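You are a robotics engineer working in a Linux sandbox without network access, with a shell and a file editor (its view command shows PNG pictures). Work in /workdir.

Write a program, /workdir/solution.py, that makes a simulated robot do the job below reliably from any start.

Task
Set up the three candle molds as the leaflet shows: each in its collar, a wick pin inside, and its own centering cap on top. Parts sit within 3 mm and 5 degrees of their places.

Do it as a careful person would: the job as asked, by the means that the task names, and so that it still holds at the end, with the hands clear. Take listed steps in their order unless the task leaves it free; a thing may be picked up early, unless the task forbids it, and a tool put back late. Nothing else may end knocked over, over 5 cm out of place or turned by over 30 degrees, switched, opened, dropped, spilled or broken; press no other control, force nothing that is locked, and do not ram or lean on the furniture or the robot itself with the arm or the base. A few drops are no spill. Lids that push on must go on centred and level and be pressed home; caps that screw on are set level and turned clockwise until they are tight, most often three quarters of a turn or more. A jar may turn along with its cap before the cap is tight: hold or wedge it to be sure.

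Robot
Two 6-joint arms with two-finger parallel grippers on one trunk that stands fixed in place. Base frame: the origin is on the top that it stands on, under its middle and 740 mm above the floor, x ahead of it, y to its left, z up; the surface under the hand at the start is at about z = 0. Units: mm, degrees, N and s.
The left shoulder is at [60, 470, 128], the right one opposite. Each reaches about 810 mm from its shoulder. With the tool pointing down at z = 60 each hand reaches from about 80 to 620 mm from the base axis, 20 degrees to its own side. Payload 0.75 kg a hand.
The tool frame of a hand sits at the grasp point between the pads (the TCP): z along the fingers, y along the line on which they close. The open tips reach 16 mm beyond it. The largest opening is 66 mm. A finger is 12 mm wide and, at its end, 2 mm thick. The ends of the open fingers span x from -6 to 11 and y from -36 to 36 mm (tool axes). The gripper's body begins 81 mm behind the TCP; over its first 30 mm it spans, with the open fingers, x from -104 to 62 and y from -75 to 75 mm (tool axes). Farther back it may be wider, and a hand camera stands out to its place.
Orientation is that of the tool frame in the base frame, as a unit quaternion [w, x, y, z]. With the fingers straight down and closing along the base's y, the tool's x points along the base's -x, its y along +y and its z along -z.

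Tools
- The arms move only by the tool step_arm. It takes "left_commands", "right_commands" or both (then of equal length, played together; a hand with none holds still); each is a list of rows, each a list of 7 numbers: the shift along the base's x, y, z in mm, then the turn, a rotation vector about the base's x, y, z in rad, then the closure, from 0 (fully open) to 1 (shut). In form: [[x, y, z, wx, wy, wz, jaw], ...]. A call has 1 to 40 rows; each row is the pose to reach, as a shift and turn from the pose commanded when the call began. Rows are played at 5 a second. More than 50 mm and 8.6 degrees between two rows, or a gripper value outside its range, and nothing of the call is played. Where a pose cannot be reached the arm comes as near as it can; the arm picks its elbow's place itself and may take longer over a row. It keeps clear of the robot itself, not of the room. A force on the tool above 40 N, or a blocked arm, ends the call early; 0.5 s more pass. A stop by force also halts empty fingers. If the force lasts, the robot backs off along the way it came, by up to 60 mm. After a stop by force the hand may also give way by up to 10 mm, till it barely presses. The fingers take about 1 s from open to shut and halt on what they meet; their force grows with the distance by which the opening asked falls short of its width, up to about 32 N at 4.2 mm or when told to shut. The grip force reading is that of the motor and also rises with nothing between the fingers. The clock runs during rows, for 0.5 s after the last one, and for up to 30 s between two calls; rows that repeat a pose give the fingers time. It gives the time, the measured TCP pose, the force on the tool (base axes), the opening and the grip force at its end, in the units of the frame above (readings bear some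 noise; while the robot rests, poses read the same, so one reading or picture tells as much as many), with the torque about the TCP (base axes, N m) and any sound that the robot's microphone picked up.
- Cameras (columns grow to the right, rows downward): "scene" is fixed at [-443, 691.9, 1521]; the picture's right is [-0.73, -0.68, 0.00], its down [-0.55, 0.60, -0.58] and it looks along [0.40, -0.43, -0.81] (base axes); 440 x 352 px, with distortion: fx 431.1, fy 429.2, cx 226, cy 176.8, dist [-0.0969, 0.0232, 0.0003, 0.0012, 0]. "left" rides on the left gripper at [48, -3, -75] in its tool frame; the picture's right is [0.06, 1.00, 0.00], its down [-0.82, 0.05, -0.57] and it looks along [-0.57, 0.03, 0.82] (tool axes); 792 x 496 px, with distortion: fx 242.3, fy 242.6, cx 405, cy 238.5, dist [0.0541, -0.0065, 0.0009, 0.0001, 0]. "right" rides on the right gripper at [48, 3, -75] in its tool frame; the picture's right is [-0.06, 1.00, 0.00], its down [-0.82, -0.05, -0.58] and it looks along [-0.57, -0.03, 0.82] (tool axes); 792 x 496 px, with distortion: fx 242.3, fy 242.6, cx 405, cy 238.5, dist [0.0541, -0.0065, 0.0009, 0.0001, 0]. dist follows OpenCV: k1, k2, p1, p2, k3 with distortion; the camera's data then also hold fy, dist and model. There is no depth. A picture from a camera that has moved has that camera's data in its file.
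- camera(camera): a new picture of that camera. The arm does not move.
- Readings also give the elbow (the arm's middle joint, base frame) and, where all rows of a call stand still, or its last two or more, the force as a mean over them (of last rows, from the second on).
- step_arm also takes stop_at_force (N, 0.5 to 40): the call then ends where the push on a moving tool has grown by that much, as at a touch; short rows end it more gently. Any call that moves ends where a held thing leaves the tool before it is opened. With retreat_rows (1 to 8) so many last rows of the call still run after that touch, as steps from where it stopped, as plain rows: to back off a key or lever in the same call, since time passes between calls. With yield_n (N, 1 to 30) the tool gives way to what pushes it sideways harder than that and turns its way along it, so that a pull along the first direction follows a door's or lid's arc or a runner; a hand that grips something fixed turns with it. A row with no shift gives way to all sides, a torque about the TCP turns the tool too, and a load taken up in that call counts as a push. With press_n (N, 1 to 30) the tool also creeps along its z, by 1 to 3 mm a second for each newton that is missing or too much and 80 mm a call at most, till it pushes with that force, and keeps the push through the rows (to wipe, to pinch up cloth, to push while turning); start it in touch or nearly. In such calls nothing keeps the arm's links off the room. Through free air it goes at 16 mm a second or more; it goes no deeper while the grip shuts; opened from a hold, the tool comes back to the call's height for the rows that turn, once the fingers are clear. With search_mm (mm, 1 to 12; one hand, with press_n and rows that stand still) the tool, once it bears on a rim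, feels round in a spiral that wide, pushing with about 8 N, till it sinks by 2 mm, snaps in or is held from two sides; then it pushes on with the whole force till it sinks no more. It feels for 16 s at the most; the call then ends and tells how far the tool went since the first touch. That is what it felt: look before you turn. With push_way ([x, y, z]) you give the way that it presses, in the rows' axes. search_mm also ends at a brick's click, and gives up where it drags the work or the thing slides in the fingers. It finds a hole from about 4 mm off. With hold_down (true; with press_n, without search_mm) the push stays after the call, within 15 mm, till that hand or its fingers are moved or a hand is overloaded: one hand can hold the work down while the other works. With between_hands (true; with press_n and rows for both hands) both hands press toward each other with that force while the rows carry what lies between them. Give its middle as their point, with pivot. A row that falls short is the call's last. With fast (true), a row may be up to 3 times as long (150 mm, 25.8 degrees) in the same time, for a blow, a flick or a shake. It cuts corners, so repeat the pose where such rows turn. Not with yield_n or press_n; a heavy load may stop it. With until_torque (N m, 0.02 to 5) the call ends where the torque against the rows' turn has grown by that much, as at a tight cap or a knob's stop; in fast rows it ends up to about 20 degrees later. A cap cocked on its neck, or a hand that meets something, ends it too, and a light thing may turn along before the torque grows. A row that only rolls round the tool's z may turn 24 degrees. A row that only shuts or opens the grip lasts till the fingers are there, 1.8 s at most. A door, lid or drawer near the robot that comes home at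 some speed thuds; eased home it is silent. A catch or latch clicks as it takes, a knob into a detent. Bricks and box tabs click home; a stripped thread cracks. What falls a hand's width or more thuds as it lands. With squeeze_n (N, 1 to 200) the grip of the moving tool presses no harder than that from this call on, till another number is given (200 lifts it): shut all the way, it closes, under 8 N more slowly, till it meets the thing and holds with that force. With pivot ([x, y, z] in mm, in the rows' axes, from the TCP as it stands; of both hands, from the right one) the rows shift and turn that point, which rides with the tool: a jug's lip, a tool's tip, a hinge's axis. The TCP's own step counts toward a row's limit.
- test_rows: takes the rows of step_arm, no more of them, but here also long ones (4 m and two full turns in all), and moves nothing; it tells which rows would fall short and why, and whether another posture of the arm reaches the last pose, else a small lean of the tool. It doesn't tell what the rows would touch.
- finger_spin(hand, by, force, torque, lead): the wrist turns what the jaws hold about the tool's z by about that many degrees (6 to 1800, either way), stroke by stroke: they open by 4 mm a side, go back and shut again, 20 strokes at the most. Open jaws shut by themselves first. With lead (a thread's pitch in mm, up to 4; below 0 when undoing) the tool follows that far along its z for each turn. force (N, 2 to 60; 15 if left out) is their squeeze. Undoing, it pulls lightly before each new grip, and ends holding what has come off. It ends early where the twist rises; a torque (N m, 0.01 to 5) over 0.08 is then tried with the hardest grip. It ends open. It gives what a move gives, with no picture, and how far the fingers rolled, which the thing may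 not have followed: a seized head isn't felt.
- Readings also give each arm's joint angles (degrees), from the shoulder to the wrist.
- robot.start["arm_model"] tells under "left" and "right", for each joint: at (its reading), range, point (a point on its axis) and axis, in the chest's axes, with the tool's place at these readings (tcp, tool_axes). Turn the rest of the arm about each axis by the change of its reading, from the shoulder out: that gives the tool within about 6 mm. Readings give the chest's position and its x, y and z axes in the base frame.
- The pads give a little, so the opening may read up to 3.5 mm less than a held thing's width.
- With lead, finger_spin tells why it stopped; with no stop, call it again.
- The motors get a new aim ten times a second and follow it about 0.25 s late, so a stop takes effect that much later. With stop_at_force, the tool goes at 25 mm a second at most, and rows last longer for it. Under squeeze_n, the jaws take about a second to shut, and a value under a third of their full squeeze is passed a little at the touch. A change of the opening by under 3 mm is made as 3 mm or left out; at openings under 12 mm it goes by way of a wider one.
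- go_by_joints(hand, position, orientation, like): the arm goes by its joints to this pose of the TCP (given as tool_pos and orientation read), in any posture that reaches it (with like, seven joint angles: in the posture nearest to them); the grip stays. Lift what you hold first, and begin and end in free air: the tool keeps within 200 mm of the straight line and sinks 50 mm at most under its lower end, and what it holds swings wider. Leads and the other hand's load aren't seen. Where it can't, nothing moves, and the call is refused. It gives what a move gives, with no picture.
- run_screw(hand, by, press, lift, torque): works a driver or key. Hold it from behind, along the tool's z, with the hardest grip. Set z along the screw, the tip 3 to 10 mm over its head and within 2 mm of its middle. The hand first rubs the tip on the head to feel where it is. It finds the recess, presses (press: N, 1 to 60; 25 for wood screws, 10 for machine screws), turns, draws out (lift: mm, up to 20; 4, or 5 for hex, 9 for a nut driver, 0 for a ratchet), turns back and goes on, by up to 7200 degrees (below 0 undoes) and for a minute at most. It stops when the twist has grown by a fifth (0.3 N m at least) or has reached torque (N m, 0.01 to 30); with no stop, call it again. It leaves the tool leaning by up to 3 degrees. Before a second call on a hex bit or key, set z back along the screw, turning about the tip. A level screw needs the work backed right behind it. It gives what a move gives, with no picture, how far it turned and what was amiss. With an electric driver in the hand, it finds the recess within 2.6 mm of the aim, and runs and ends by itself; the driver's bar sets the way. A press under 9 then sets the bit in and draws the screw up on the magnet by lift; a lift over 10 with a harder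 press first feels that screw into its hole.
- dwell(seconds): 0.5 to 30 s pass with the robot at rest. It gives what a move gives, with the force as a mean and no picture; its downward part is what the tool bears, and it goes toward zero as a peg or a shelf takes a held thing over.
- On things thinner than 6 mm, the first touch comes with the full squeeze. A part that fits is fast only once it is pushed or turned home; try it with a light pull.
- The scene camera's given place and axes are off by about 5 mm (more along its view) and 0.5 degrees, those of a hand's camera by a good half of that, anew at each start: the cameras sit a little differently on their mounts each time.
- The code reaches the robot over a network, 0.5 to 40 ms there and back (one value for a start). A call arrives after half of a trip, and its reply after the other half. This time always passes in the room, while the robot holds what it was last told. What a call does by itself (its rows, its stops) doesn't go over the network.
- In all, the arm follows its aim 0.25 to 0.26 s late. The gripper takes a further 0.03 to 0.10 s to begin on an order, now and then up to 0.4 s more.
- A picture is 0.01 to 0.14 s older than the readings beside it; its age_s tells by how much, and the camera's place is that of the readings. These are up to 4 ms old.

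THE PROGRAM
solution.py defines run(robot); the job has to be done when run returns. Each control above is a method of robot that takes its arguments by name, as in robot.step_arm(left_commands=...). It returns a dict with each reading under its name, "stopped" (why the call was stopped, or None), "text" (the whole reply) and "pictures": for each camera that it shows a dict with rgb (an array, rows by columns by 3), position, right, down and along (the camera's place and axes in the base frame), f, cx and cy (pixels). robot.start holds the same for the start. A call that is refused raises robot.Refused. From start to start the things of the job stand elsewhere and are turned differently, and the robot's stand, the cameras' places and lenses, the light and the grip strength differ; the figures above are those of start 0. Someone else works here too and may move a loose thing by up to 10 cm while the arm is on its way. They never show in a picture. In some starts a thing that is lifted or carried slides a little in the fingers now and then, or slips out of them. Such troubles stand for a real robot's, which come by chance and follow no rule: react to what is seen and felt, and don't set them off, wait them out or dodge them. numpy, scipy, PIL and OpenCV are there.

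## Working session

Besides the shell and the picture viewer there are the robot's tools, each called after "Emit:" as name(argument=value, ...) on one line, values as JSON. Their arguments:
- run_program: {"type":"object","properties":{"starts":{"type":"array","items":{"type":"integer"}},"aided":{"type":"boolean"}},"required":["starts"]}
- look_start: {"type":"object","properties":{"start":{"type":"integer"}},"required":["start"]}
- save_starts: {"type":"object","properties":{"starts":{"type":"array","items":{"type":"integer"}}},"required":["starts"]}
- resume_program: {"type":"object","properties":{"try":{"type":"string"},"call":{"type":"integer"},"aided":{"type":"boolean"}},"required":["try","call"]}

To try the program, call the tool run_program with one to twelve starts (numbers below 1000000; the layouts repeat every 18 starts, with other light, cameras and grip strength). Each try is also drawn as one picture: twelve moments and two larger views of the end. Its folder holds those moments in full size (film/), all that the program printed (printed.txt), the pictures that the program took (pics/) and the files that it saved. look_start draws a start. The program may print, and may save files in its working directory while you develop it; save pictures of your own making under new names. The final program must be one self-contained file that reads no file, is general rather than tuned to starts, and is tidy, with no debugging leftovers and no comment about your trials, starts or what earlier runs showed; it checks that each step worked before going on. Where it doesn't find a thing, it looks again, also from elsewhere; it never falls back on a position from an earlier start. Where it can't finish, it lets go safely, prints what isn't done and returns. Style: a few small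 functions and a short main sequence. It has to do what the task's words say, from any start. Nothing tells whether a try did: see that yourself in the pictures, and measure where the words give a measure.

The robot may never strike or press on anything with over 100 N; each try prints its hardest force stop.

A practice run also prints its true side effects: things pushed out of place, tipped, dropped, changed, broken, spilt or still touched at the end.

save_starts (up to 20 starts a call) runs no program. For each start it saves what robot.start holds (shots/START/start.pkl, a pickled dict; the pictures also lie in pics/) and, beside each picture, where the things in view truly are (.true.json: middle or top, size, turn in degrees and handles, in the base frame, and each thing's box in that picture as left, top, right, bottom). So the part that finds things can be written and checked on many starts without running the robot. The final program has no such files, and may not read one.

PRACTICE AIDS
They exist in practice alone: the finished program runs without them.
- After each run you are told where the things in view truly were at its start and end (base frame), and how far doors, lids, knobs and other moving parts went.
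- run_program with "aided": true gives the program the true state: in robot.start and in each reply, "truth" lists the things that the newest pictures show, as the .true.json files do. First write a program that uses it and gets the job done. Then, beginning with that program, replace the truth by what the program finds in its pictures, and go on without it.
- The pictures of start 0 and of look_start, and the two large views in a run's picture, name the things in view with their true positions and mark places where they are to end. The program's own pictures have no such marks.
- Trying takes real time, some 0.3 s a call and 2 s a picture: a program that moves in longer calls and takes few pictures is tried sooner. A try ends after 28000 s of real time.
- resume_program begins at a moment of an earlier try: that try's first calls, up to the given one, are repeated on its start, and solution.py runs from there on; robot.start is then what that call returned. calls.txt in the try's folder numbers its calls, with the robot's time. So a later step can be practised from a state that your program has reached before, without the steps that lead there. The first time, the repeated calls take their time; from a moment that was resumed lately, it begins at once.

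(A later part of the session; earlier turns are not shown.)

View /workdir/tmp/scenes0.png

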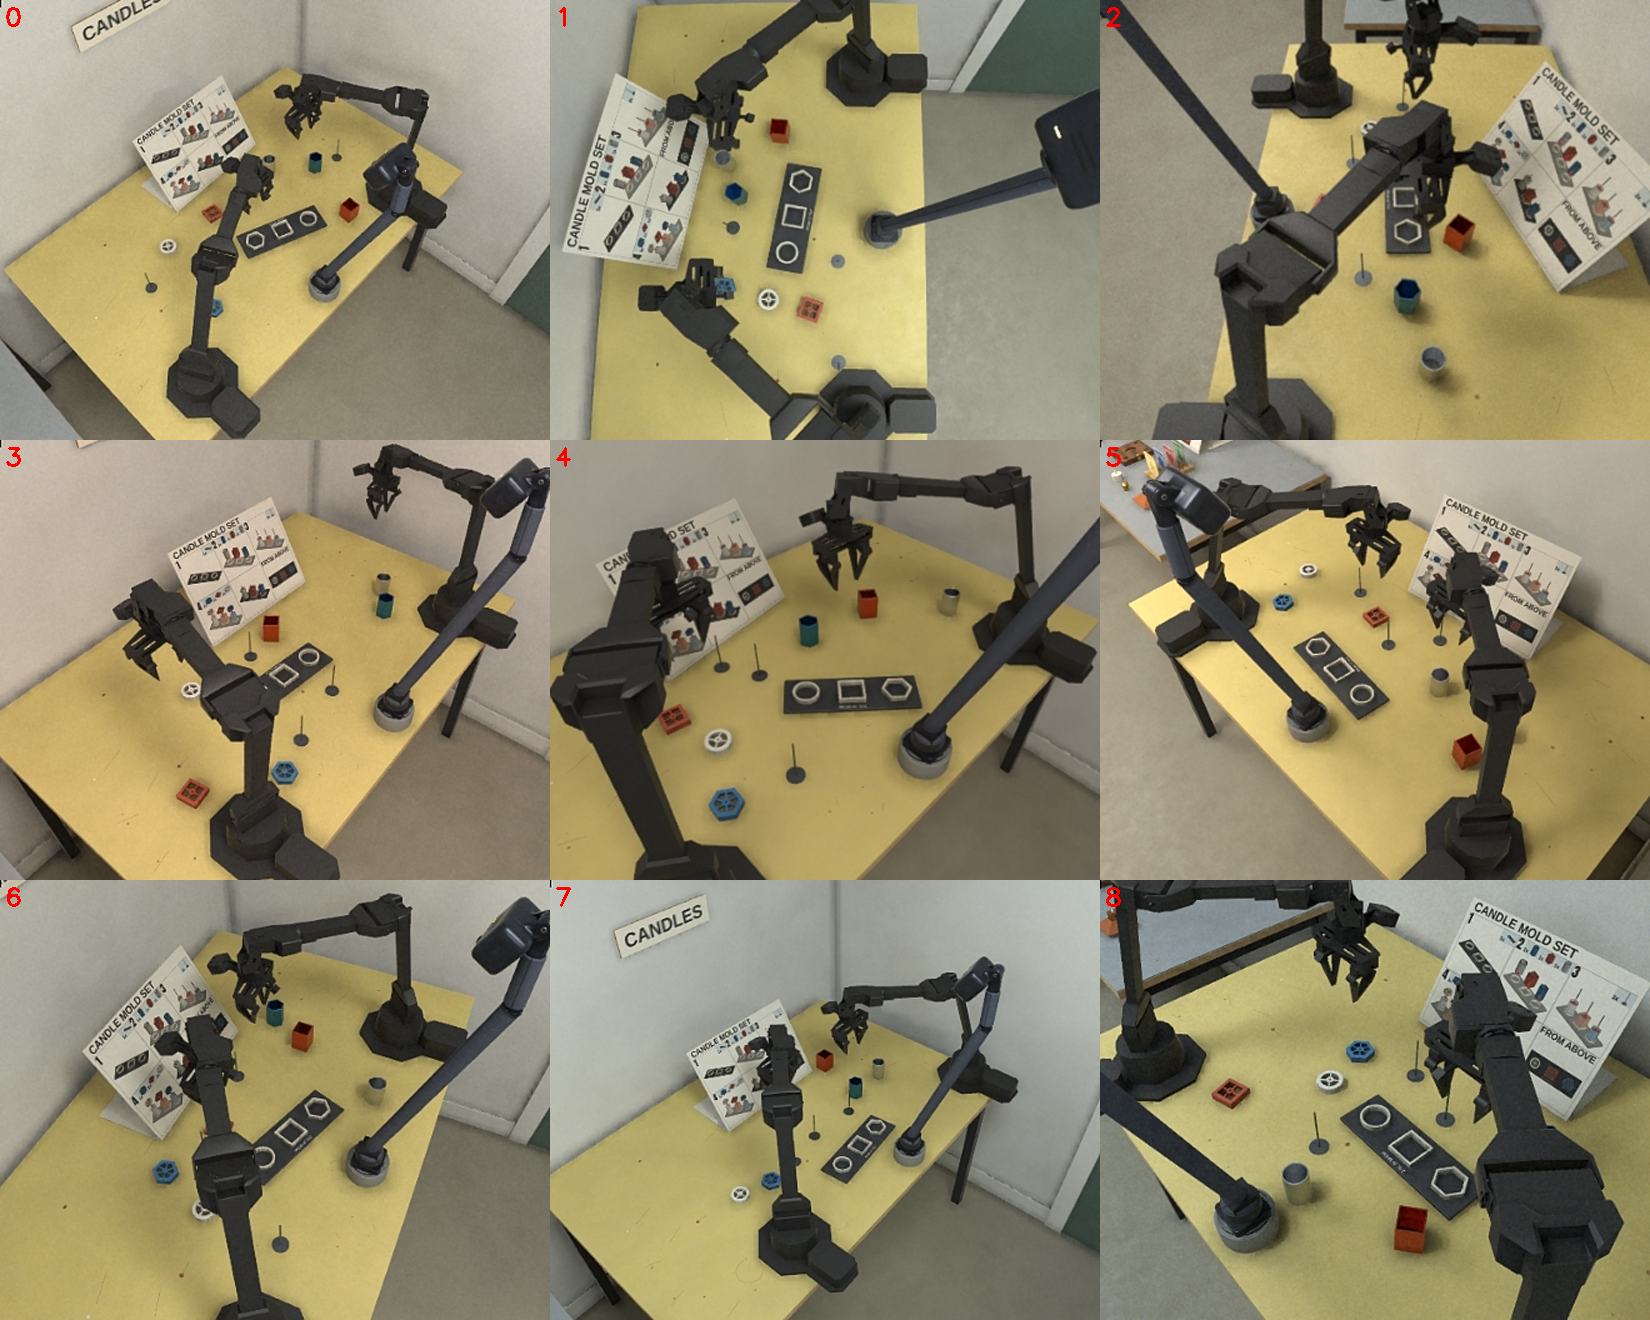

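View /workdir/tmp/scenes1.png

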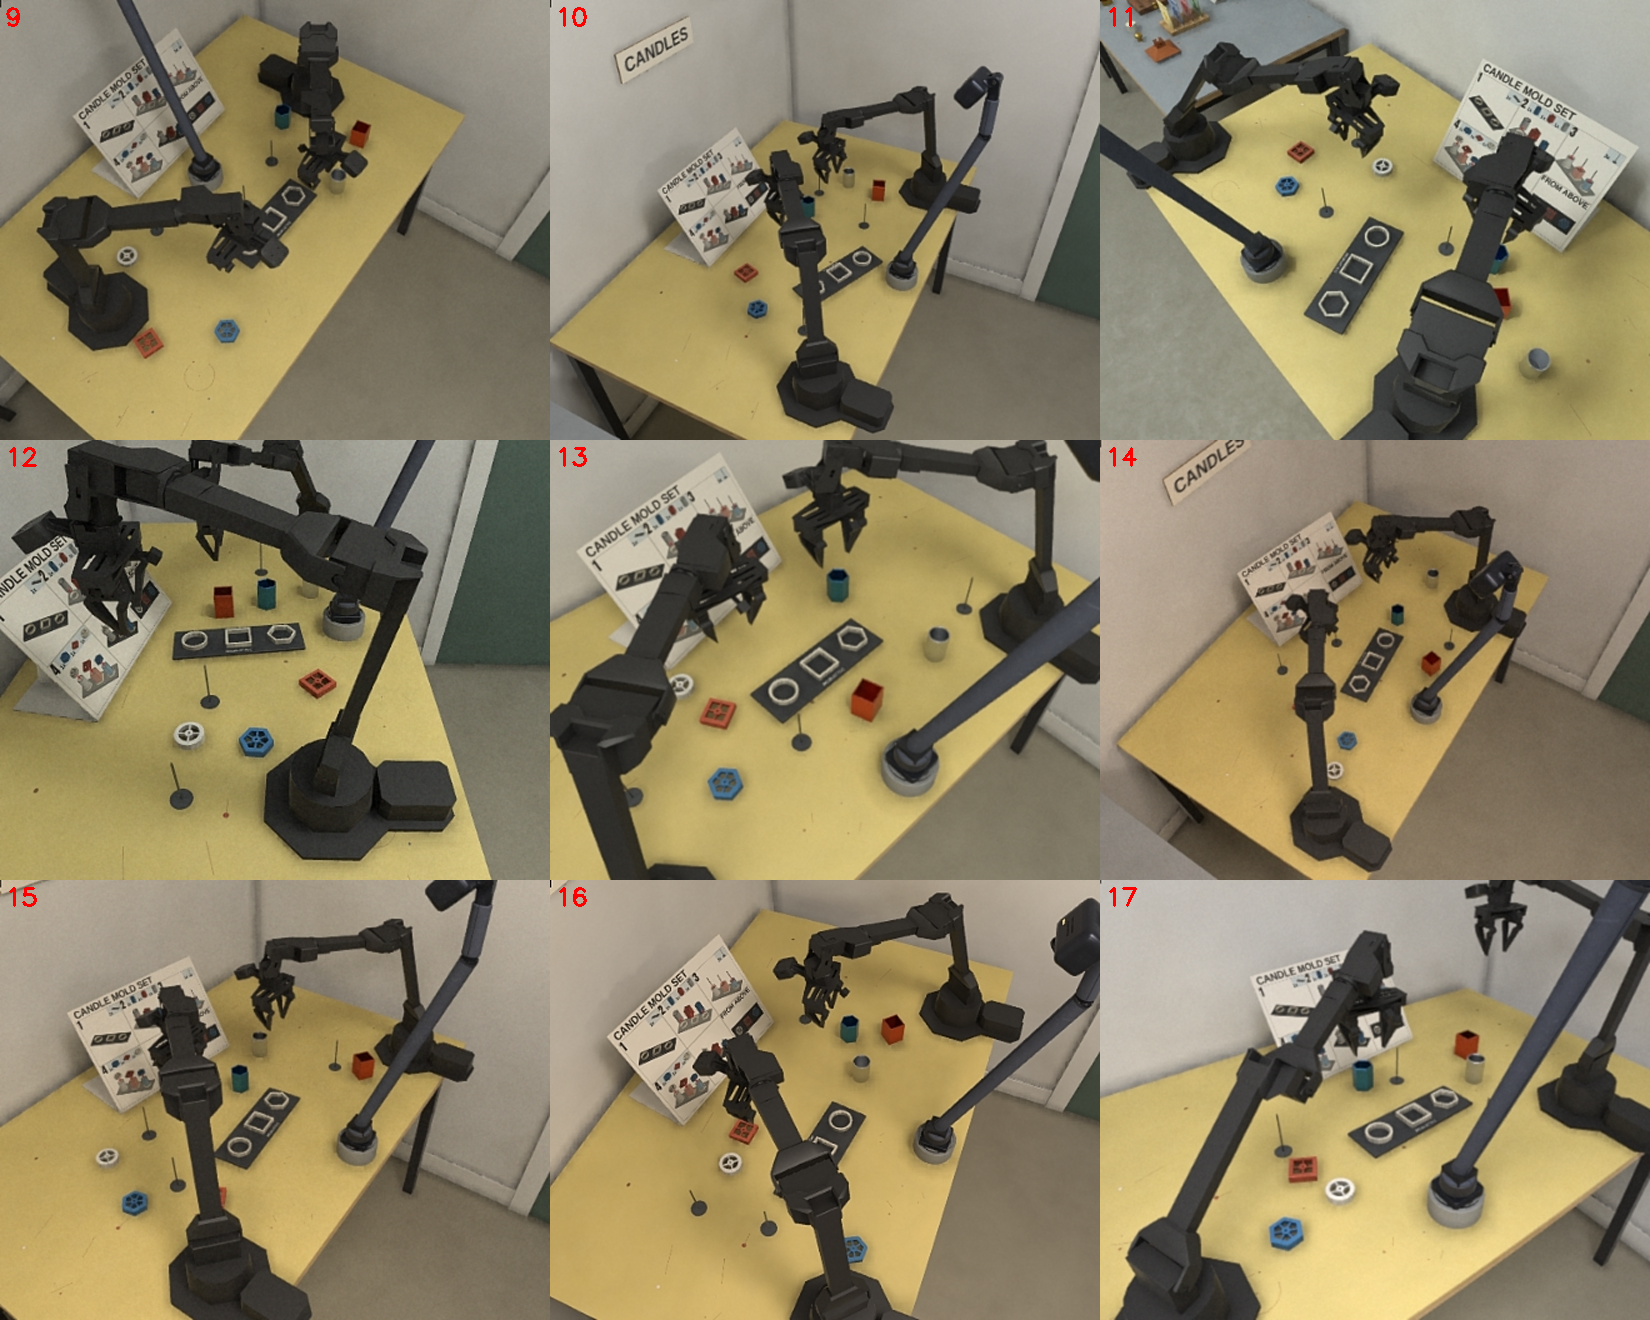

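```bash
cd /workdir; sed -n '117,300p' layouts.txt | grep -v radial | sed 's/\[[0-9. ,]*\] \(-\?[0-9.]*\) 0$/\1/; s/\.0//g; s/centering //' | cut -c1-60 | awk '/^==/{printf "\n%s %s:",$1,$2; next} {gsub(/^ +/,""); printf " %s;",$0}'
```

```text
== 9: hexagon cap [344, -339, 8] 99; hexagon mold [60, 306, 33] -127; pouring plate [247, -13, 11] 88; round cap [-6, -329, 8] -96; round mold [332, 191, 33] -117; square cap [205, -476, 8] 162; square mold [293, 382, 33] -82; wick pin [0, -217, 51] -154; wick pin [120, 162, 51] -130; wick pin [152, -10, 51] -5;
== 10: hexagon cap [343, 305, 8] -131; hexagon mold [412, -165, 33] -128; leaflet [668, 6, 133] -92; pouring plate [184, 71, 11] 66; round cap [408, -68, 8] -137; round mold [354, -391, 33] 154; square cap [454, 191, 8] 162; square mold [222, -366, 33] -162; wick pin [183, 313, 51] 37; wick pin [206, -191, 51] 125; wick pin [432, -294, 51] 157;
== 11: hexagon cap [175, 158, 8] 28; hexagon mold [397, -359, 33] 58; leaflet [636, -238, 133] -88; pouring plate [148, -159, 11] -160; round cap [407, 39, 8] 127; round mold [267, -573, 33] 2; square cap [275, 236, 8] -82; square mold [312, -434, 33] -131; wick pin [202, 25, 51] -138; wick pin [350, -255, 51] 107; wick pin [421, 160, 51] 126;
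== 12: hexagon cap [184, 359, 8] 177; hexagon mold [189, -100, 33] 30; leaflet [561, 97, 133] -97; pouring plate [247, 60, 11] -171; round cap [308, 348, 8] 3; round mold [75, -157, 33] 51; square cap [68, 201, 8] -48; square mold [294, -60, 33] -173; wick pin [215, -270, 51] -21; wick pin [284, 256, 51] -59; wick pin [299, 477, 51] 25;
== 13: hexagon cap [201, 259, 8] -16; hexagon mold [427, -224, 33] -18; leaflet [650, 22, 133] -73; pouring plate [289, -43, 11] -87; round cap [443, 202, 8] 94; round mold [149, -251, 33] 101; square cap [335, 182, 8] -57; square mold [148, -41, 33] 108; wick pin [178, 102, 51] 23; wick pin [192, -410, 51] 150; wick pin [295, 398, 51] -54;
== 14: hexagon cap [154, 223, 8] 80; hexagon mold [271, -278, 33] -180; leaflet [615, -185, 133] -101; pouring plate [244, -69, 11] 96; round cap [130, 328, 8] 130; round mold [249, -499, 33] -79; square cap [349, 188, 8] -82; square mold [66, -153, 33] -107; wick pin [57, -272, 51] -92; wick pin [401, -79, 51] 165; wick pin [493, 115, 51] 2;
== 15: hexagon cap [337, 435, 8] 133; hexagon mold [393, -39, 33] -106; leaflet [663, 16, 133] -97; pouring plate [254, 63, 11] -83; round cap [494, 373, 8] 55; round mold [445, -208, 33] 64; square cap [199, 322, 8] 32; square mold [133, -290, 33] 55; wick pin [217, -274, 51] -175; wick pin [294, 336, 51] -37; wick pin [471, 251, 51] 65;
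== 16: hexagon cap [92, 323, 8] 29; hexagon mold [323, -266, 33] -86; leaflet [674, -43, 133] -98; pouring plate [250, 121, 11] 84; round cap [443, 232, 8] 44; round mold [243, -143, 33] 17; square cap [456, 137, 8] -92; square mold [209, -309, 33] -42; wick pin [288, 346, 51] 19; wick pin [460, 362, 51] -171; wick pin [467, -282, 51] 118;
== 17: hexagon cap [116, 279, 8] -140; hexagon mold [431, -81, 33] 170; leaflet [627, -123, 133] -82; pouring plate [248, -99, 11] -86; round cap [147, 153, 8] -95; round mold [292, -333, 33] -65; square cap [240, 184, 8] -28; square mold [400, -408, 33] 92; wick pin [319, 192, 51] 76; wick pin [402, -166, 51] 47;
```

```bash
cd /workdir; python3 -c "
import pickle, json, numpy as np, cv2
ims=[]
for s,c in [(1,'right'),(6,'right'),(8,'right'),(7,'left')]:
    d=pickle.load(open(f'shots/{s}/start.pkl','rb'))
    im=d['pictures'][c]['rgb'][::-1,::-1,::-1].copy()
    ims.append(im)
cv2.imwrite(f'tmp/a.png',np.vstack([np.hstack(ims[i*2:i*2+2]) for i in range(2)]))
"
```

```text
(no output)
```

View /workdir/tmp/a.png

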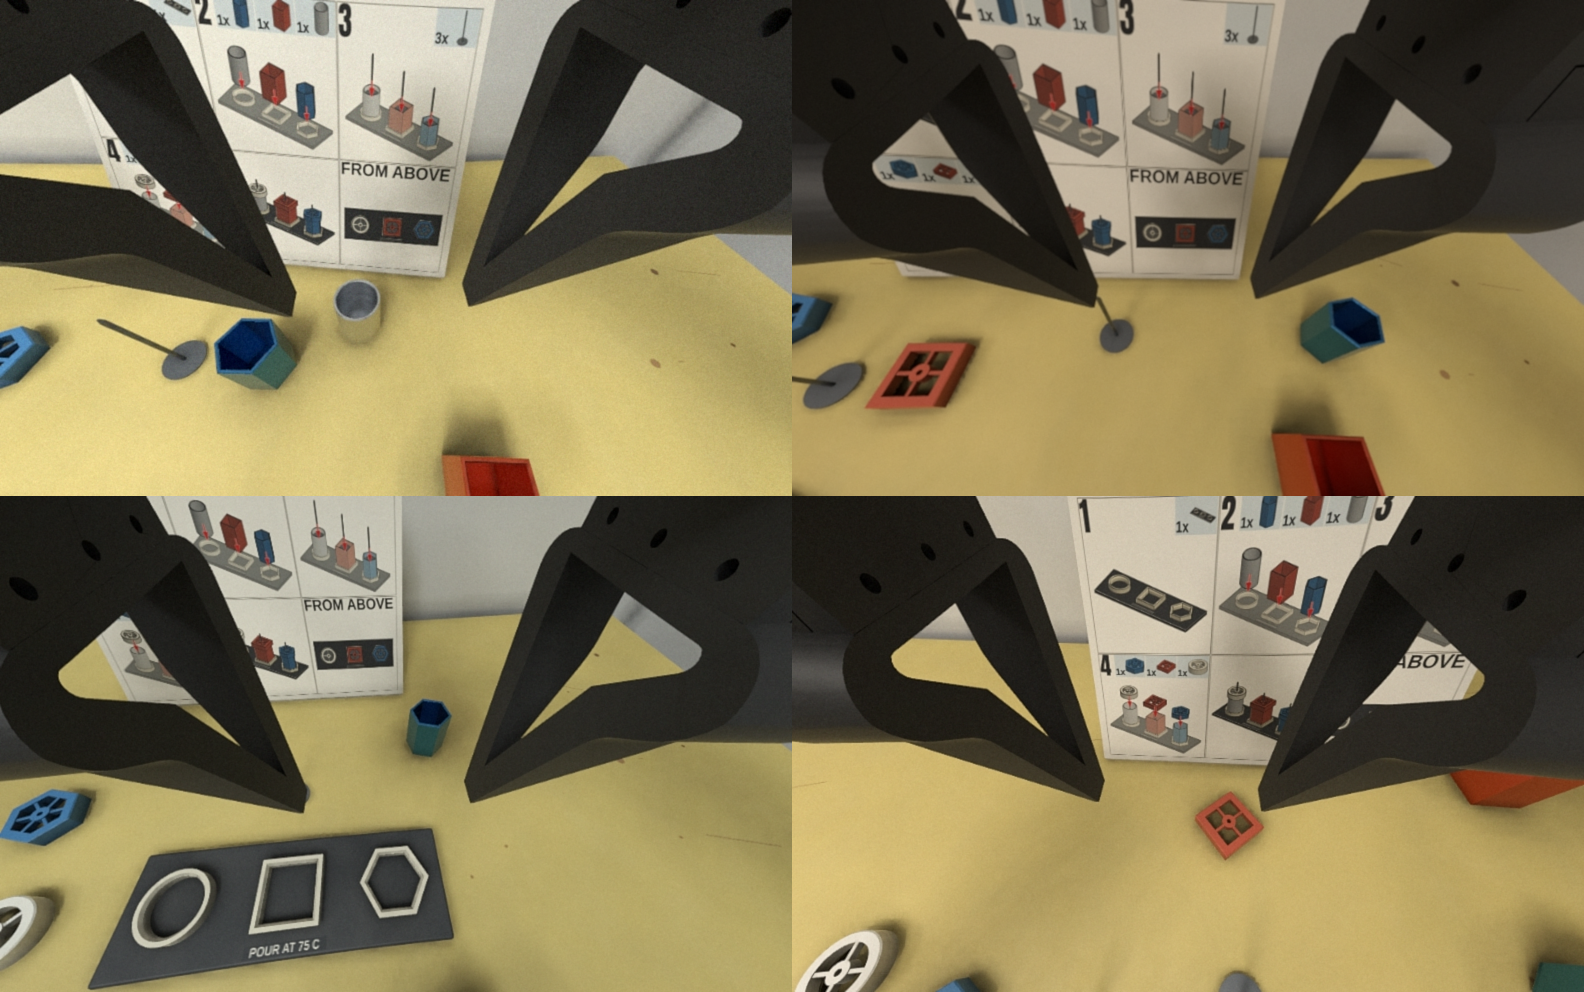

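```bash
cd /workdir; cat > solution.py <<'EOF'
import time, pickle, os, sys
import numpy as np
def run(robot):
    print(os.getcwd(), sys.version, os.cpu_count())
    print([k for k in dir(robot) if not k.startswith('_')])
    print(robot.start.keys())
    print(robot.start['truth'])
    t=time.time()
    r=robot.step_arm(left_commands=[[0,0,10*i,0,0,0,0] for i in range(1,4)])
    print('time',time.time()-t)
    print(r['text']); print({k:(v if k not in('text','pictures','truth') else type(v)) for k,v in r.items()}); print(list(r['pictures'].keys()))
    t=time.time()
    r=robot.camera(camera='left')
    print('time',time.time()-t)
    print(r['text'], r.keys())
    t=time.time()
    r=robot.dwell(seconds=1)
    print('time',time.time()-t)
    print(r['text'])
    r=robot.test_rows(left_commands=[[100,-100,0,0,0,0,0],[200,-200,0,0,0,0,0]])
    print(r['text'], r.keys())
    t=time.time()
    r=robot.go_by_joints(hand='left',position=[300,200,200],orientation=[0,0,1,0])
    print('time',time.time()-t)
    print(r['text'])
    for d in [[0,0,0],[1,0,0],[1,0,0],[1,0,0],[1,0,0],[1,0,0],[-1,0,0],[-1,0,0],[-1,0,0],[-1,0,0],[-1,0,0],[0,0,-2],[0,0,-2],[0,0,-2],[0,0,2],[0,0,2],[0,0,2]]:
        t=time.time()
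        r=robot.step_arm(left_commands=[d+[0,0,0,0]])
        print(d,r['t'],r['left_tool_pos'],r['left_orientation'],r['left_wrist_force'],r['left_joint angles'],list(r['pictures']),round(time.time()-t,2))
EOF
```

```text
(no output)
```

Emit:
run_program(starts=[0], aided=true)

```text
start 0: the program ran to its end; ended at 17 s after 22 calls; force stops 0; side effects: none; picture: runs/003_start0/film.png
truly, at the start (base frame, mm): pouring plate middle [245.0, -71.0, 11.0], turned 69.0 degrees; round mold middle [465.0, -242.0, 33.0], turned 82.0 degrees; wick pin middle [407.0, 372.0, 51.0], turned 5.0 degrees; round centering cap middle [481.0, 235.0, 8.0], turned 58.0 degrees; square mold middle [121.0, -277.0, 33.0], turned 176.0 degrees; wick pin middle [453.0, -106.0, 51.0], turned 159.0 degrees; square centering cap middle [473.0, 38.0, 8.0], turned -9.0 degrees; hexagon mold middle [348.0, -363.0, 33.0], turned 68.0 degrees; wick pin middle [321.0, -460.0, 51.0], turned 102.0 degrees; hexagon centering cap middle [207.0, 287.0, 8.0], turned -151.0 degrees; leaflet middle [678.0, -87.0, 133.0], turned -87.0 degrees
truly, at the end (base frame, mm): pouring plate middle [245.0, -71.0, 11.0], turned 69.0 degrees; round mold middle [465.0, -242.0, 33.0], turned 82.0 degrees; wick pin middle [407.0, 372.0, 51.0], turned 5.0 degrees; round centering cap middle [481.0, 235.0, 8.0], turned 58.0 degrees; square mold middle [121.0, -277.0, 33.0], turned 176.0 degrees; wick pin middle [453.0, -106.0, 51.0], turned 159.0 degrees; square centering cap middle [473.0, 38.0, 8.0], turned -9.0 degrees; hexagon mold middle [348.0, -363.0, 33.0], turned 68.0 degrees; wick pin middle [321.0, -460.0, 51.0], turned 102.0 degrees; hexagon centering cap middle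 [207.0, 287.0, 8.0], turned -151.0 degrees; leaflet middle [678.0, -87.0, 133.0], turned -87.0 degrees
wrist_force: [-0.9, 0.1, -0.5]
right_wrist_torque: [-0.05, -0.07, -0.03]
right_width: 66.0
right_gripper_force: 0.0
right_joint angles: [30.1, -2.6, 0.0, 89.6, 0.0, 93.5, 30.0]
right_elbow: [100.1, -447.1, 430.1]
chest position: [-0.1, -0.1, 128.2]
chest axes: [[1.0, 0.0, 0.0], [0.0, 1.0, 0.0], [0.0, 0.0, 1.0]]
[0, 0, 0] 5.5 [300.4, 198.3, 188.8] [-0.011, 0.0, 1.0, 0.013] [3.7, -4.4, 1.1] [48.5, 2.4, 0.0, 94.6, 0.0, 85.0, 48.5] [] 0.47
[1, 0, 0] 6.2 [300.9, 198.8, 188.8] [-0.011, 0.0, 1.0, 0.013] [2.2, -2.3, 1.2] [48.4, 2.4, 0.0, 94.7, 0.0, 85.0, 48.4] [] 0.68
[1, 0, 0] 7.0 [301.5, 199.4, 188.9] [-0.01, 0.0, 1.0, 0.013] [2.2, -3.0, 0.4] [48.3, 2.4, 0.0, 94.7, 0.0, 85.0, 48.3] [] 0.43
[1, 0, 0] 7.7 [302.0, 199.8, 188.9] [-0.01, 0.0, 1.0, 0.013] [0.7, -1.8, -0.1] [48.2, 2.4, 0.0, 94.7, 0.0, 84.9, 48.1] [] 0.49
[1, 0, 0] 8.4 [302.5, 200.2, 189.0] [-0.01, 0.0, 1.0, 0.013] [-0.5, 0.2, -1.5] [48.1, 2.4, 0.0, 94.6, -0.1, 84.9, 48.0] [] 0.43
[1, 0, 0] 9.2 [302.8, 199.9, 189.4] [-0.01, 0.0, 1.0, 0.013] [-0.2, -0.2, -0.8] [48.1, 2.4, 0.0, 94.6, -0.1, 84.9, 48.0] [] 0.46
[-1, 0, 0] 9.9 [302.9, 199.9, 189.6] [-0.011, 0.0, 1.0, 0.012] [-0.4, 0.4, -1.3] [48.1, 2.3, 0.0, 94.6, -0.1, 84.9, 48.0] [] 0.42
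[-1, 0, 0] 10.6 [302.9, 199.9, 189.7] [-0.01, 0.0, 1.0, 0.012] [1.7, -1.0, -0.8] [48.1, 2.3, 0.0, 94.6, -0.1, 84.9, 48.0] [] 0.44
[-1, 0, 0] 11.4 [302.7, 199.7, 189.7] [-0.01, 0.0, 1.0, 0.012] [2.3, -3.0, 2.4] [48.1, 2.3, 0.0, 94.6, -0.1, 84.9, 48.0] [] 0.72
[-1, 0, 0] 12.1 [302.4, 199.5, 189.7] [-0.01, 0.0, 1.0, 0.012] [3.0, -3.8, 1.1] [48.2, 2.3, 0.0, 94.6, -0.1, 84.9, 48.1] [] 0.46
[-1, 0, 0] 12.8 [302.2, 199.3, 189.7] [-0.01, 0.0, 1.0, 0.012] [3.1, -3.0, 0.7] [48.2, 2.3, 0.0, 94.6, -0.1, 84.9, 48.2] [] 0.44
[0, 0, -2] 13.6 [301.8, 199.4, 188.9] [-0.01, 0.0, 1.0, 0.012] [3.3, -4.0, 2.7] [48.3, 2.3, 0.0, 94.8, -0.1, 84.7, 48.2] [] 0.47
[0, 0, -2] 14.3 [300.9, 199.5, 186.7] [-0.01, 0.0, 1.0, 0.012] [3.5, -3.3, 2.1] [48.4, 2.2, 0.0, 95.3, -0.1, 84.3, 48.3] [] 0.46
[0, 0, -2] 15.0 [300.7, 199.5, 184.8] [-0.01, 0.0, 1.0, 0.012] [2.6, -3.1, 1.8] [48.4, 2.2, 0.0, 95.6, -0.1, 83.9, 48.3] [] 0.46
[0, 0, 2] 15.8 [300.8, 199.5, 184.9] [-0.01, 0.0, 1.0, 0.012] [1.1, -1.6, -1.2] [48.4, 2.2, 0.0, 95.6, -0.1, 83.9, 48.3] [] 0.47
[0, 0, 2] 16.5 [300.3, 200.0, 185.1] [-0.011, 0.0, 1.0, 0.013] [-0.1, -0.5, -1.6] [48.4, 2.2, 0.0, 95.6, -0.1, 84.1, 48.3] [] 0.7
[0, 0, 2] 17.2 [299.5, 201.0, 185.5] [-0.012, 0.0, 1.0, 0.016] [-1.1, 1.1, -2.8] [48.4, 2.2, 0.0, 95.6, -0.1, 84.5, 48.3] [] 0.43
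```

```bash
cd /workdir; ls -R runs/003_start0 | head -40; cut -c1-700 runs/003_start0/printed.txt | grep -v '^right_\|^chest' | head -70; head -8 runs/003_start0/calls.txt | cut -c1-300
```

```text
runs/003_start0:
calls.txt
film
film.png
pics
printed.txt
solution.py

runs/003_start0/film:
00_0s.png
01_0s.png
02_5s.png
03_5s.png
04_5s.png
05_11s.png
06_11s.png
07_16s.png
08_16s.png
09_16s.png
10_17s.png
11_17s.png

runs/003_start0/pics:
000_left.json
000_left.png
000_right.json
000_right.png
000_scene.json
000_scene.png
002_left.json
002_left.png
/workdir/runs/003_start0 3.13.15 (main, Aug  5 2026, 12:25:43) [GCC 15.3.0] 2
['Refused', 'start']
dict_keys(['stopped', 'text', 't', 'left_tool_pos', 'left_orientation', 'left_wrist_force', 'left_wrist_torque', 'left_width', 'left_gripper_force', 'left_joint angles', 'left_elbow', 'right_tool_pos', 'right_orientation', 'right_wrist_force', 'right_wrist_torque', 'right_width', 'right_gripper_force', 'right_joint angles', 'right_elbow', 'chest position', 'chest axes', 'truth', 'pictures', 'arm_model'])
[{'name': 'pouring plate', 'centre': [245.0, -71.0, 11.0], 'size': [300.0, 100.0, 21.0], 'yaw': 69.0, 'tilt': 0, 'foot_top_z': [0.0, 21.0]}, {'name': 'round mold', 'centre': [465.0, -242.0, 33.0], 'size': [46.0, 46.0, 66.0], 'yaw': 82.0, 'tilt': 0, 'foot_top_z': [0.0, 66.0]}, {'name': 'wick pin', 'centre': [407.0, 372.0, 51.0], 'size': [38.0, 38.0, 101.0], 'yaw': 5.0, 'tilt': 0, 'foot_top_z': [0.0, 101.0]}, {'name': 'round centering cap', 'centre': [481.0, 235.0, 8.0], 'size': [55.0, 55.0, 16.0], 'yaw': 58.0, 'tilt': 0, 'foot_top_z': [0.0, 16.0]}, {'name': 'square mold', 'centre': [121.0, -277.0, 33.0], 'size': [46.0, 46.0, 66.0], 'yaw': 176.0, 'tilt': 0, 'foot_top_z': [0.0, 66.0]}, {'name':
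time 0.6991586685180664
t: 1.2
left_tool_pos: [289.2, 20.5, 244.3]
left_orientation: [-0.001, 0.0, 1.0, 0.002]
left_wrist_force: [-4.2, 9.6, -5.1]
left_wrist_torque: [-0.08, -0.11, 0.0]
left_width: 66.0
left_gripper_force: 0.1
left_joint angles: [63.0, 36.5, 0.0, 31.9, 0.1, 111.8, 63.0]
left_elbow: [163.0, 267.9, 334.0]
left joints allow a turn about the tool's z of: [230.0, -110.0]
{'stopped': None, 'text': <class 'str'>, 't': 1.2, 'left_tool_pos': [289.2, 20.5, 244.3], 'left_orientation': [-0.001, 0.0, 1.0, 0.002], 'left_wrist_force': [-4.2, 9.6, -5.1], 'left_wrist_torque': [-0.08, -0.11, 0.0], 'left_width': 66.0, 'left_gripper_force': 0.1, 'left_joint angles': [63.0, 36.5, 0.0, 31.9, 0.1, 111.8, 63.0], 'left_elbow': [163.0, 267.9, 334.0], 'right_tool_pos': [357.0, -297.5, 246.3], 'right_orientation': [-0.004, -0.001, 1.0, -0.002], 'right_wrist_force': [-0.2, -0.8, -1.2], 'right_wrist_torque': [-0.02, -0.06, -0.02], 'right_width': 66.0, 'right_gripper_force': 0.0, 'right_joint angles': [30.2, -2.6, 0.0, 89.6, 0.0, 93.5, 30.0], 'right_elbow': [100.1, -447.1, 430.1], "l
[]
time 1.5903942584991455
taken dict_keys(['stopped', 'text', 'taken', 'truth', 'pictures'])
time 0.8353245258331299
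t: 2.7
left_tool_pos: [289.1, 20.2, 245.0]
left_orientation: [-0.001, 0.0, 1.0, 0.002]
left_wrist_force: [-4.1, 8.1, -4.9]
left_mean force: [-4.73, 8.79, -5.1]
left_wrist_torque: [-0.1, -0.08, 0.04]
left_width: 66.0
left_gripper_force: 0.0
left_joint angles: [63.0, 36.7, 0.0, 31.5, 0.1, 112.1, 63.0]
left_elbow: [163.0, 268.1, 333.0]
left hand would fall short: row 1, 2 (row 1: the arm is stretched; short by 131.0 mm and 0.0 degrees; no clear posture reaches the last pose from here) dict_keys(['stopped', 'text', 'left hand would fall short', 'truth', 'pictures'])
time 1.361191749572754
t: 4.8
left_tool_pos: [300.6, 197.6, 188.6]
left_orientation: [-0.011, 0.0, 1.0, 0.013]
left_wrist_force: [4.1, -4.3, 2.4]
left_wrist_torque: [0.11, 0.1, 0.0]
left_width: 66.0
left_gripper_force: 0.0
left_joint angles: [48.6, 2.5, 0.0, 94.5, 0.0, 85.0, 48.5]
left_elbow: [107.8, 414.9, 425.1]
[0, 0, 0] 5.5 [300.4, 198.3, 188.8] [-0.011, 0.0, 1.0, 0.013] [3.7, -4.4, 1.1] [48.5, 2.4, 0.0, 94.6, 0.0, 85.0, 48.5] [] 0.47
[1, 0, 0] 6.2 [300.9, 198.8, 188.8] [-0.011, 0.0, 1.0, 0.013] [2.2, -2.3, 1.2] [48.4, 2.4, 0.0, 94.7, 0.0, 85.0, 48.4] [] 0.68
[1, 0, 0] 7.0 [301.5, 199.4, 188.9] [-0.01, 0.0, 1.0, 0.013] [2.2, -3.0, 0.4] [48.3, 2.4, 0.0, 94.7, 0.0, 85.0, 48.3] [] 0.43
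[1, 0, 0] 7.7 [302.0, 199.8, 188.9] [-0.01, 0.0, 1.0, 0.013] [0.7, -1.8, -0.1] [48.2, 2.4, 0.0, 94.7, 0.0, 84.9, 48.1] [] 0.49
[1, 0, 0] 8.4 [302.5, 200.2, 189.0] [-0.01, 0.0, 1.0, 0.013] [-0.5, 0.2, -1.5] [48.1, 2.4, 0.0, 94.6, -0.1, 84.9, 48.0] [] 0.43
[1, 0, 0] 9.2 [302.8, 199.9, 189.4] [-0.01, 0.0, 1.0, 0.013] [-0.2, -0.2, -0.8] [48.1, 2.4, 0.0, 94.6, -0.1, 84.9, 48.0] [] 0.46
[-1, 0, 0] 9.9 [302.9, 199.9, 189.6] [-0.011, 0.0, 1.0, 0.012] [-0.4, 0.4, -1.3] [48.1, 2.3, 0.0, 94.6, -0.1, 84.9, 48.0] [] 0.42
[-1, 0, 0] 10.6 [302.9, 199.9, 189.7] [-0.01, 0.0, 1.0, 0.012] [1.7, -1.0, -0.8] [48.1, 2.3, 0.0, 94.6, -0.1, 84.9, 48.0] [] 0.44
[-1, 0, 0] 11.4 [302.7, 199.7, 189.7] [-0.01, 0.0, 1.0, 0.012] [2.3, -3.0, 2.4] [48.1, 2.3, 0.0, 94.6, -0.1, 84.9, 48.0] [] 0.72
[-1, 0, 0] 12.1 [302.4, 199.5, 189.7] [-0.01, 0.0, 1.0, 0.012] [3.0, -3.8, 1.1] [48.2, 2.3, 0.0, 94.6, -0.1, 84.9, 48.1] [] 0.46
[-1, 0, 0] 12.8 [302.2, 199.3, 189.7] [-0.01, 0.0, 1.0, 0.012] [3.1, -3.0, 0.7] [48.2, 2.3, 0.0, 94.6, -0.1, 84.9, 48.2] [] 0.44
[0, 0, -2] 13.6 [301.8, 199.4, 188.9] [-0.01, 0.0, 1.0, 0.012] [3.3, -4.0, 2.7] [48.3, 2.3, 0.0, 94.8, -0.1, 84.7, 48.2] [] 0.47
[0, 0, -2] 14.3 [300.9, 199.5, 186.7] [-0.01, 0.0, 1.0, 0.012] [3.5, -3.3, 2.1] [48.4, 2.2, 0.0, 95.3, -0.1, 84.3, 48.3] [] 0.46
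[0, 0, -2] 15.0 [300.7, 199.5, 184.8] [-0.01, 0.0, 1.0, 0.012] [2.6, -3.1, 1.8] [48.4, 2.2, 0.0, 95.6, -0.1, 83.9, 48.3] [] 0.46
[0, 0, 2] 15.8 [300.8, 199.5, 184.9] [-0.01, 0.0, 1.0, 0.012] [1.1, -1.6, -1.2] [48.4, 2.2, 0.0, 95.6, -0.1, 83.9, 48.3] [] 0.47
[0, 0, 2] 16.5 [300.3, 200.0, 185.1] [-0.011, 0.0, 1.0, 0.013] [-0.1, -0.5, -1.6] [48.4, 2.2, 0.0, 95.6, -0.1, 84.1, 48.3] [] 0.7
[0, 0, 2] 17.2 [299.5, 201.0, 185.5] [-0.012, 0.0, 1.0, 0.016] [-1.1, 1.1, -2.8] [48.4, 2.2, 0.0, 95.6, -0.1, 84.5, 48.3] [] 0.43
1 1.2 s step_arm
2 1.2 s camera
3 2.7 s dwell
4 2.8 s test_rows
5 4.8 s go_by_joints
6 5.5 s step_arm
7 6.2 s step_arm
8 7.0 s step_arm
```

View /workdir/runs/003_start0/film.png

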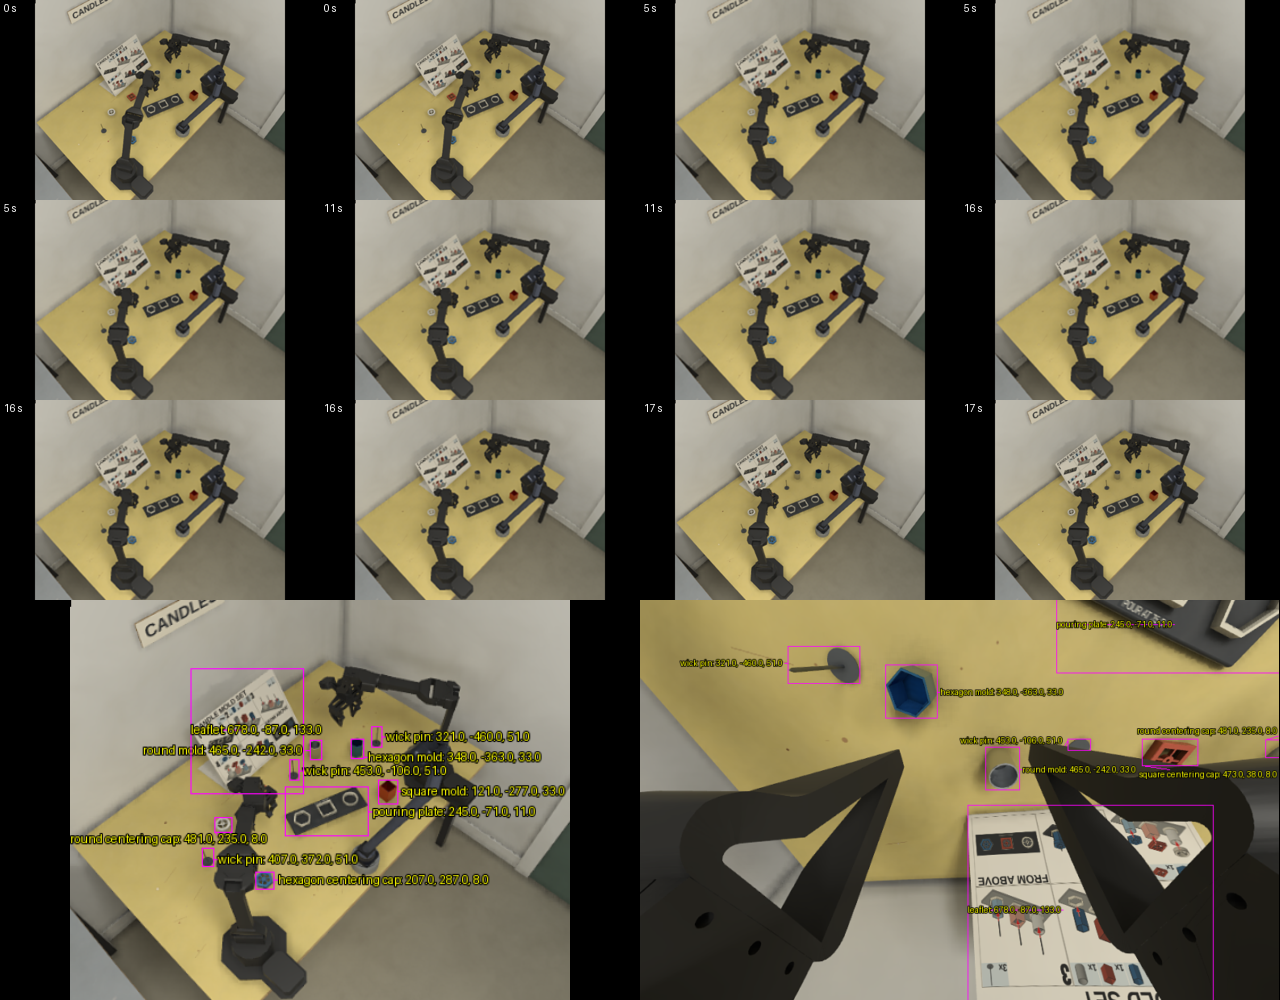

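```bash
cd /workdir
cat > devlib.py <<'EOF'
import numpy as np, pickle
from scipy.spatial.transform import Rotation as Rot
DOWN=np.diag([-1.,1,-1])
def Rz(d): return Rot.from_euler('z',d,degrees=True).as_matrix()
def Ry(d): return Rot.from_euler('y',d,degrees=True).as_matrix()
def quatR(q): return Rot.from_quat([q[1],q[2],q[3],q[0]]).as_matrix()
class Arm:
    def __init__(s,robot,name,log):
        s.r=robot; s.n=name; s.log=log; s.last=robot.start; s.jaw=0
        s.p=np.array(robot.start[name+'_tool_pos']); s.R=quatR(robot.start[name+'_orientation'])
    def path(s,way,jaw=None,step=35,turn=8,**kw):
        if jaw is not None: s.jaw=jaw
        poses=[]; p0,R0=s.p,s.R
        for p,R in way:
            p=np.array(p,float)
            w=Rot.from_matrix(R@R0.T).as_rotvec()
            n=int(max(1,np.ceil(np.linalg.norm(p-p0)/step),np.ceil(np.degrees(np.linalg.norm(w))/turn)))
            poses+=[(p0+(p-p0)*i/n,Rot.from_rotvec(w*i/n).as_matrix()@R0) for i in range(1,n+1)]
            p0,R0=p,R
        while poses:
            now,poses=poses[:18],poses[18:]
            rows=[[*map(float,p-s.p),*map(float,Rot.from_matrix(R@s.R.T).as_rotvec()),float(s.jaw)] for p,R in now]
            s.last=s.r.step_arm(**{s.n+'_commands':rows},**kw)
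            s.p,s.R=now[-1]
            if s.last['stopped']: print('stopped',s.last['stopped']); break
            if 'short' in s.last['text']: print([l for l in s.last['text'].split('\n') if 'short' in l])
        return s.last
    def move(s,p,R=None,**kw): return s.path([(p,s.R if R is None else R)],**kw)
    def shot(s,tag,cam=None):
        pic=s.r.camera(camera=cam or s.n)
        s.log.append(dict(tag=tag,hand=s.n,cmd=(s.p.copy(),s.R.copy()),pic=pic['pictures'][cam or s.n],truth=pic.get('truth'),read={k:v for k,v in s.last.items() if k not in('pictures','text')}))
EOF
cat > exp1.py <<'EOF'
def run(robot):
    log=[]
    L=Arm(robot,'left',log); R=Arm(robot,'right',log)
    def look(A,tag,xy,z,yaw):
        A.path([([A.p[0],A.p[1],max(A.p[2],170)],A.R),([xy[0],xy[1],max(z,170)],Rz(yaw)@DOWN),([xy[0],xy[1],z],Rz(yaw)@DOWN)])
        A.last=robot.dwell(seconds=0.5)
        A.shot(tag)
    for tag,xy,yaw in [('hexcap',(424,162),-9),('roundcap',(301,190),0),('squarecap',(190,214),-18)]:
        look(L,tag,xy,100,yaw); look(L,tag,xy,48,yaw)
        look(L,tag,(xy[0]-20,xy[1]+20),60,yaw-45)
    look(L,'plate',(254,56),120,-9); look(L,'plate',(254,56),65,-9)
    L.move([300,350,250],DOWN)
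    for tag,xy,yaw in [('hexmold',(397,-91),24),('roundmold',(433,-184),30),('squaremold',(286,-274),-5)]:
        look(R,tag,xy,150,yaw); look(R,tag,xy,105,yaw)
    look(R,'pin',(385,-28),140,45)
    look(R,'plate',(240,-35),150,-9); look(R,'plate',(240,-35),70,-9); look(R,'plate',(226,-126),65,-9); look(R,'plate',(226,-126),100,81)
    pickle.dump(log,open('log.pkl','wb'))
EOF
cat devlib.py exp1.py > solution.py
```

```text
(no output)
```

Emit:
run_program(starts=[1], aided=true)

```text
start 1: the program ran to its end; ended at 77 s after 67 calls; force stops 0; side effects: none; picture: runs/004_start1/film.png
truly, at the start (base frame, mm): pouring plate middle [240.0, -35.0, 11.0], turned -99.0 degrees; round mold middle [433.0, -184.0, 33.0], turned -48.0 degrees; wick pin middle [410.0, -3.0, 51.0], turned -151.0 degrees; round centering cap middle [301.0, 190.0, 8.0], turned -90.0 degrees; square mold middle [286.0, -274.0, 33.0], turned -5.0 degrees; wick pin middle [113.0, 351.0, 51.0], turned -124.0 degrees; square centering cap middle [190.0, 214.0, 8.0], turned -108.0 degrees; hexagon mold middle [397.0, -91.0, 33.0], turned 144.0 degrees; wick pin middle [119.0, 85.0, 51.0], turned 92.0 degrees; hexagon centering cap middle [424.0, 162.0, 8.0], turned -9.0 degrees; leaflet middle [620.0, -107.0, 133.0], turned -100.0 degrees
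truly, at the end (base frame, mm): pouring plate middle [240.0, -35.0, 11.0], turned -99.0 degrees; round mold middle [433.0, -184.0, 33.0], turned -48.0 degrees; wick pin middle [410.0, -3.0, 51.0], turned -151.0 degrees; round centering cap middle [301.0, 190.0, 8.0], turned -90.0 degrees; square mold middle [286.0, -274.0, 33.0], turned -5.0 degrees; wick pin middle [113.0, 351.0, 51.0], turned -124.0 degrees; square centering cap middle [190.0, 214.0, 8.0], turned -108.0 degrees; hexagon mold middle [397.0, -91.0, 33.0], turned 144.0 degrees; wick pin middle [119.0, 85.0, 51.0], turned 92.0 degrees; hexagon centering cap middle [424.0, 162.0, 8.0], turned -9.0 degrees; leaflet middle [620.0, -107.0, 133.0], turned -100.0 degrees
```

```bash
cd /workdir; python3 -c "
import pickle, numpy as np, cv2
log=pickle.load(open('runs/004_start1/log.pkl','rb'))
ims=[]
for i,e in enumerate(log):
    h=e['hand']
    print(i,e['tag'],e['cmd'][0],np.round(np.array(e['read'][h+'_tool_pos'])-e['cmd'][0],1),e['read'][h+'_joint angles'])
    im=e['pic']['rgb'][::-1,::-1,::-1].copy(); cv2.putText(im,str(i),(5,25),0,0.8,(0,0,255),2); ims.append(im)
cv2.imwrite('tmp/a.png',np.vstack([np.hstack([ims[j] for j in r]) for r in [(1,4),(7,10),(12,14)]]))
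cv2.imwrite('tmp/b.png',np.vstack([np.hstack([ims[j] for j in r]) for r in [(16,17),(19,20)]]))
"
```

```text
0 hexcap [424. 162. 100.] [-2.5  0.7  5.5] [40.4, 25.0, 0.0, 78.4, 0.0, 76.1, 31.6]
1 hexcap [424. 162.  48.] [-2.   1.   7.1] [40.3, 28.0, 0.0, 83.5, 0.0, 67.9, 31.6]
2 hexcap [404. 182.  60.] [-0.1 -0.9  8.7] [39.7, 22.8, 0.0, 89.4, 0.8, 67.7, -14.6]
3 roundcap [301. 190. 100.] [0.1 0.3 8. ] [49.2, 5.5, 0.0, 106.6, 0.0, 66.9, 49.0]
4 roundcap [301. 190.  48.] [0.8 0.  8.7] [49.2, 10.0, 0.0, 111.6, 0.0, 57.5, 49.0]
5 roundcap [281. 210.  60.] [0.1 0.6 8. ] [49.2, 4.3, 0.0, 116.8, 0.7, 58.3, 4.1]
6 squarecap [190. 214. 100.] [0.5 1.1 9.9] [62.9, -9.6, 0.0, 124.1, 0.0, 64.2, 44.6]
7 squarecap [190. 214.  48.] [ 0.  -1.6  9.3] [63.2, -3.8, 0.0, 129.3, 0.0, 53.1, 45.0]
8 squarecap [170. 234.  60.] [0.  0.5 9.3] [64.4, -9.9, 0.0, 133.2, 1.0, 56.1, 1.1]
9 plate [254.  56. 120.] [0.1 1.4 8. ] [64.9, 20.2, 0.0, 81.7, -0.3, 77.3, 55.8]
10 plate [254.  56.  65.] [-0.4  2.3  8.2] [65.0, 23.0, 0.0, 88.1, -0.3, 68.0, 55.8]
11 hexmold [397. -91. 150.] [-1.5 -1.7  5.6] [48.2, 30.5, 0.0, 59.7, 0.4, 89.5, 24.5]
12 hexmold [397. -91. 105.] [-0.9 -0.4  6.3] [48.2, 31.6, 0.0, 66.4, 0.4, 81.7, 24.4]
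13 roundmold [ 433. -184.  150.] [  1.2  -0.1 -11.8] [37.1, 24.8, 0.0, 72.4, 0.6, 84.7, 7.0]
14 roundmold [ 433. -184.  105.] [ 0.7 -0.7  3.4] [37.1, 24.5, 0.0, 78.7, 0.6, 77.0, 6.9]
15 squaremold [ 286. -274.  150.] [-0.1  0.2 -0.9] [40.9, -8.7, 0.0, 115.1, 0.1, 74.2, 45.7]
16 squaremold [ 286. -274.  105.] [-0.7  0.4  7.3] [41.0, -7.2, 0.0, 121.1, 0.1, 65.2, 45.7]
17 pin [385. -28. 140.] [ 1.3 -0.4  3.3] [53.3, 44.2, 0.0, 37.9, 0.7, 97.9, 8.5]
18 plate [240. -35. 150.] [  1.2  -0.7 -13.5] [67.6, 24.5, 0.0, 73.2, -0.5, 83.8, 76.4]
19 plate [240. -35.  70.] [-0.7 -1.3  5.6] [67.7, 25.6, 0.0, 83.3, -0.5, 70.4, 76.5]
20 plate [ 226. -126.   65.] [-1.5  0.6  7.6] [64.7, 10.5, 0.0, 107.3, -0.5, 61.4, 73.6]
21 plate [ 226. -126.  100.] [-0.5  0.2  6.7] [63.9, 8.3, 0.0, 103.2, 0.9, 68.3, -17.3]
```

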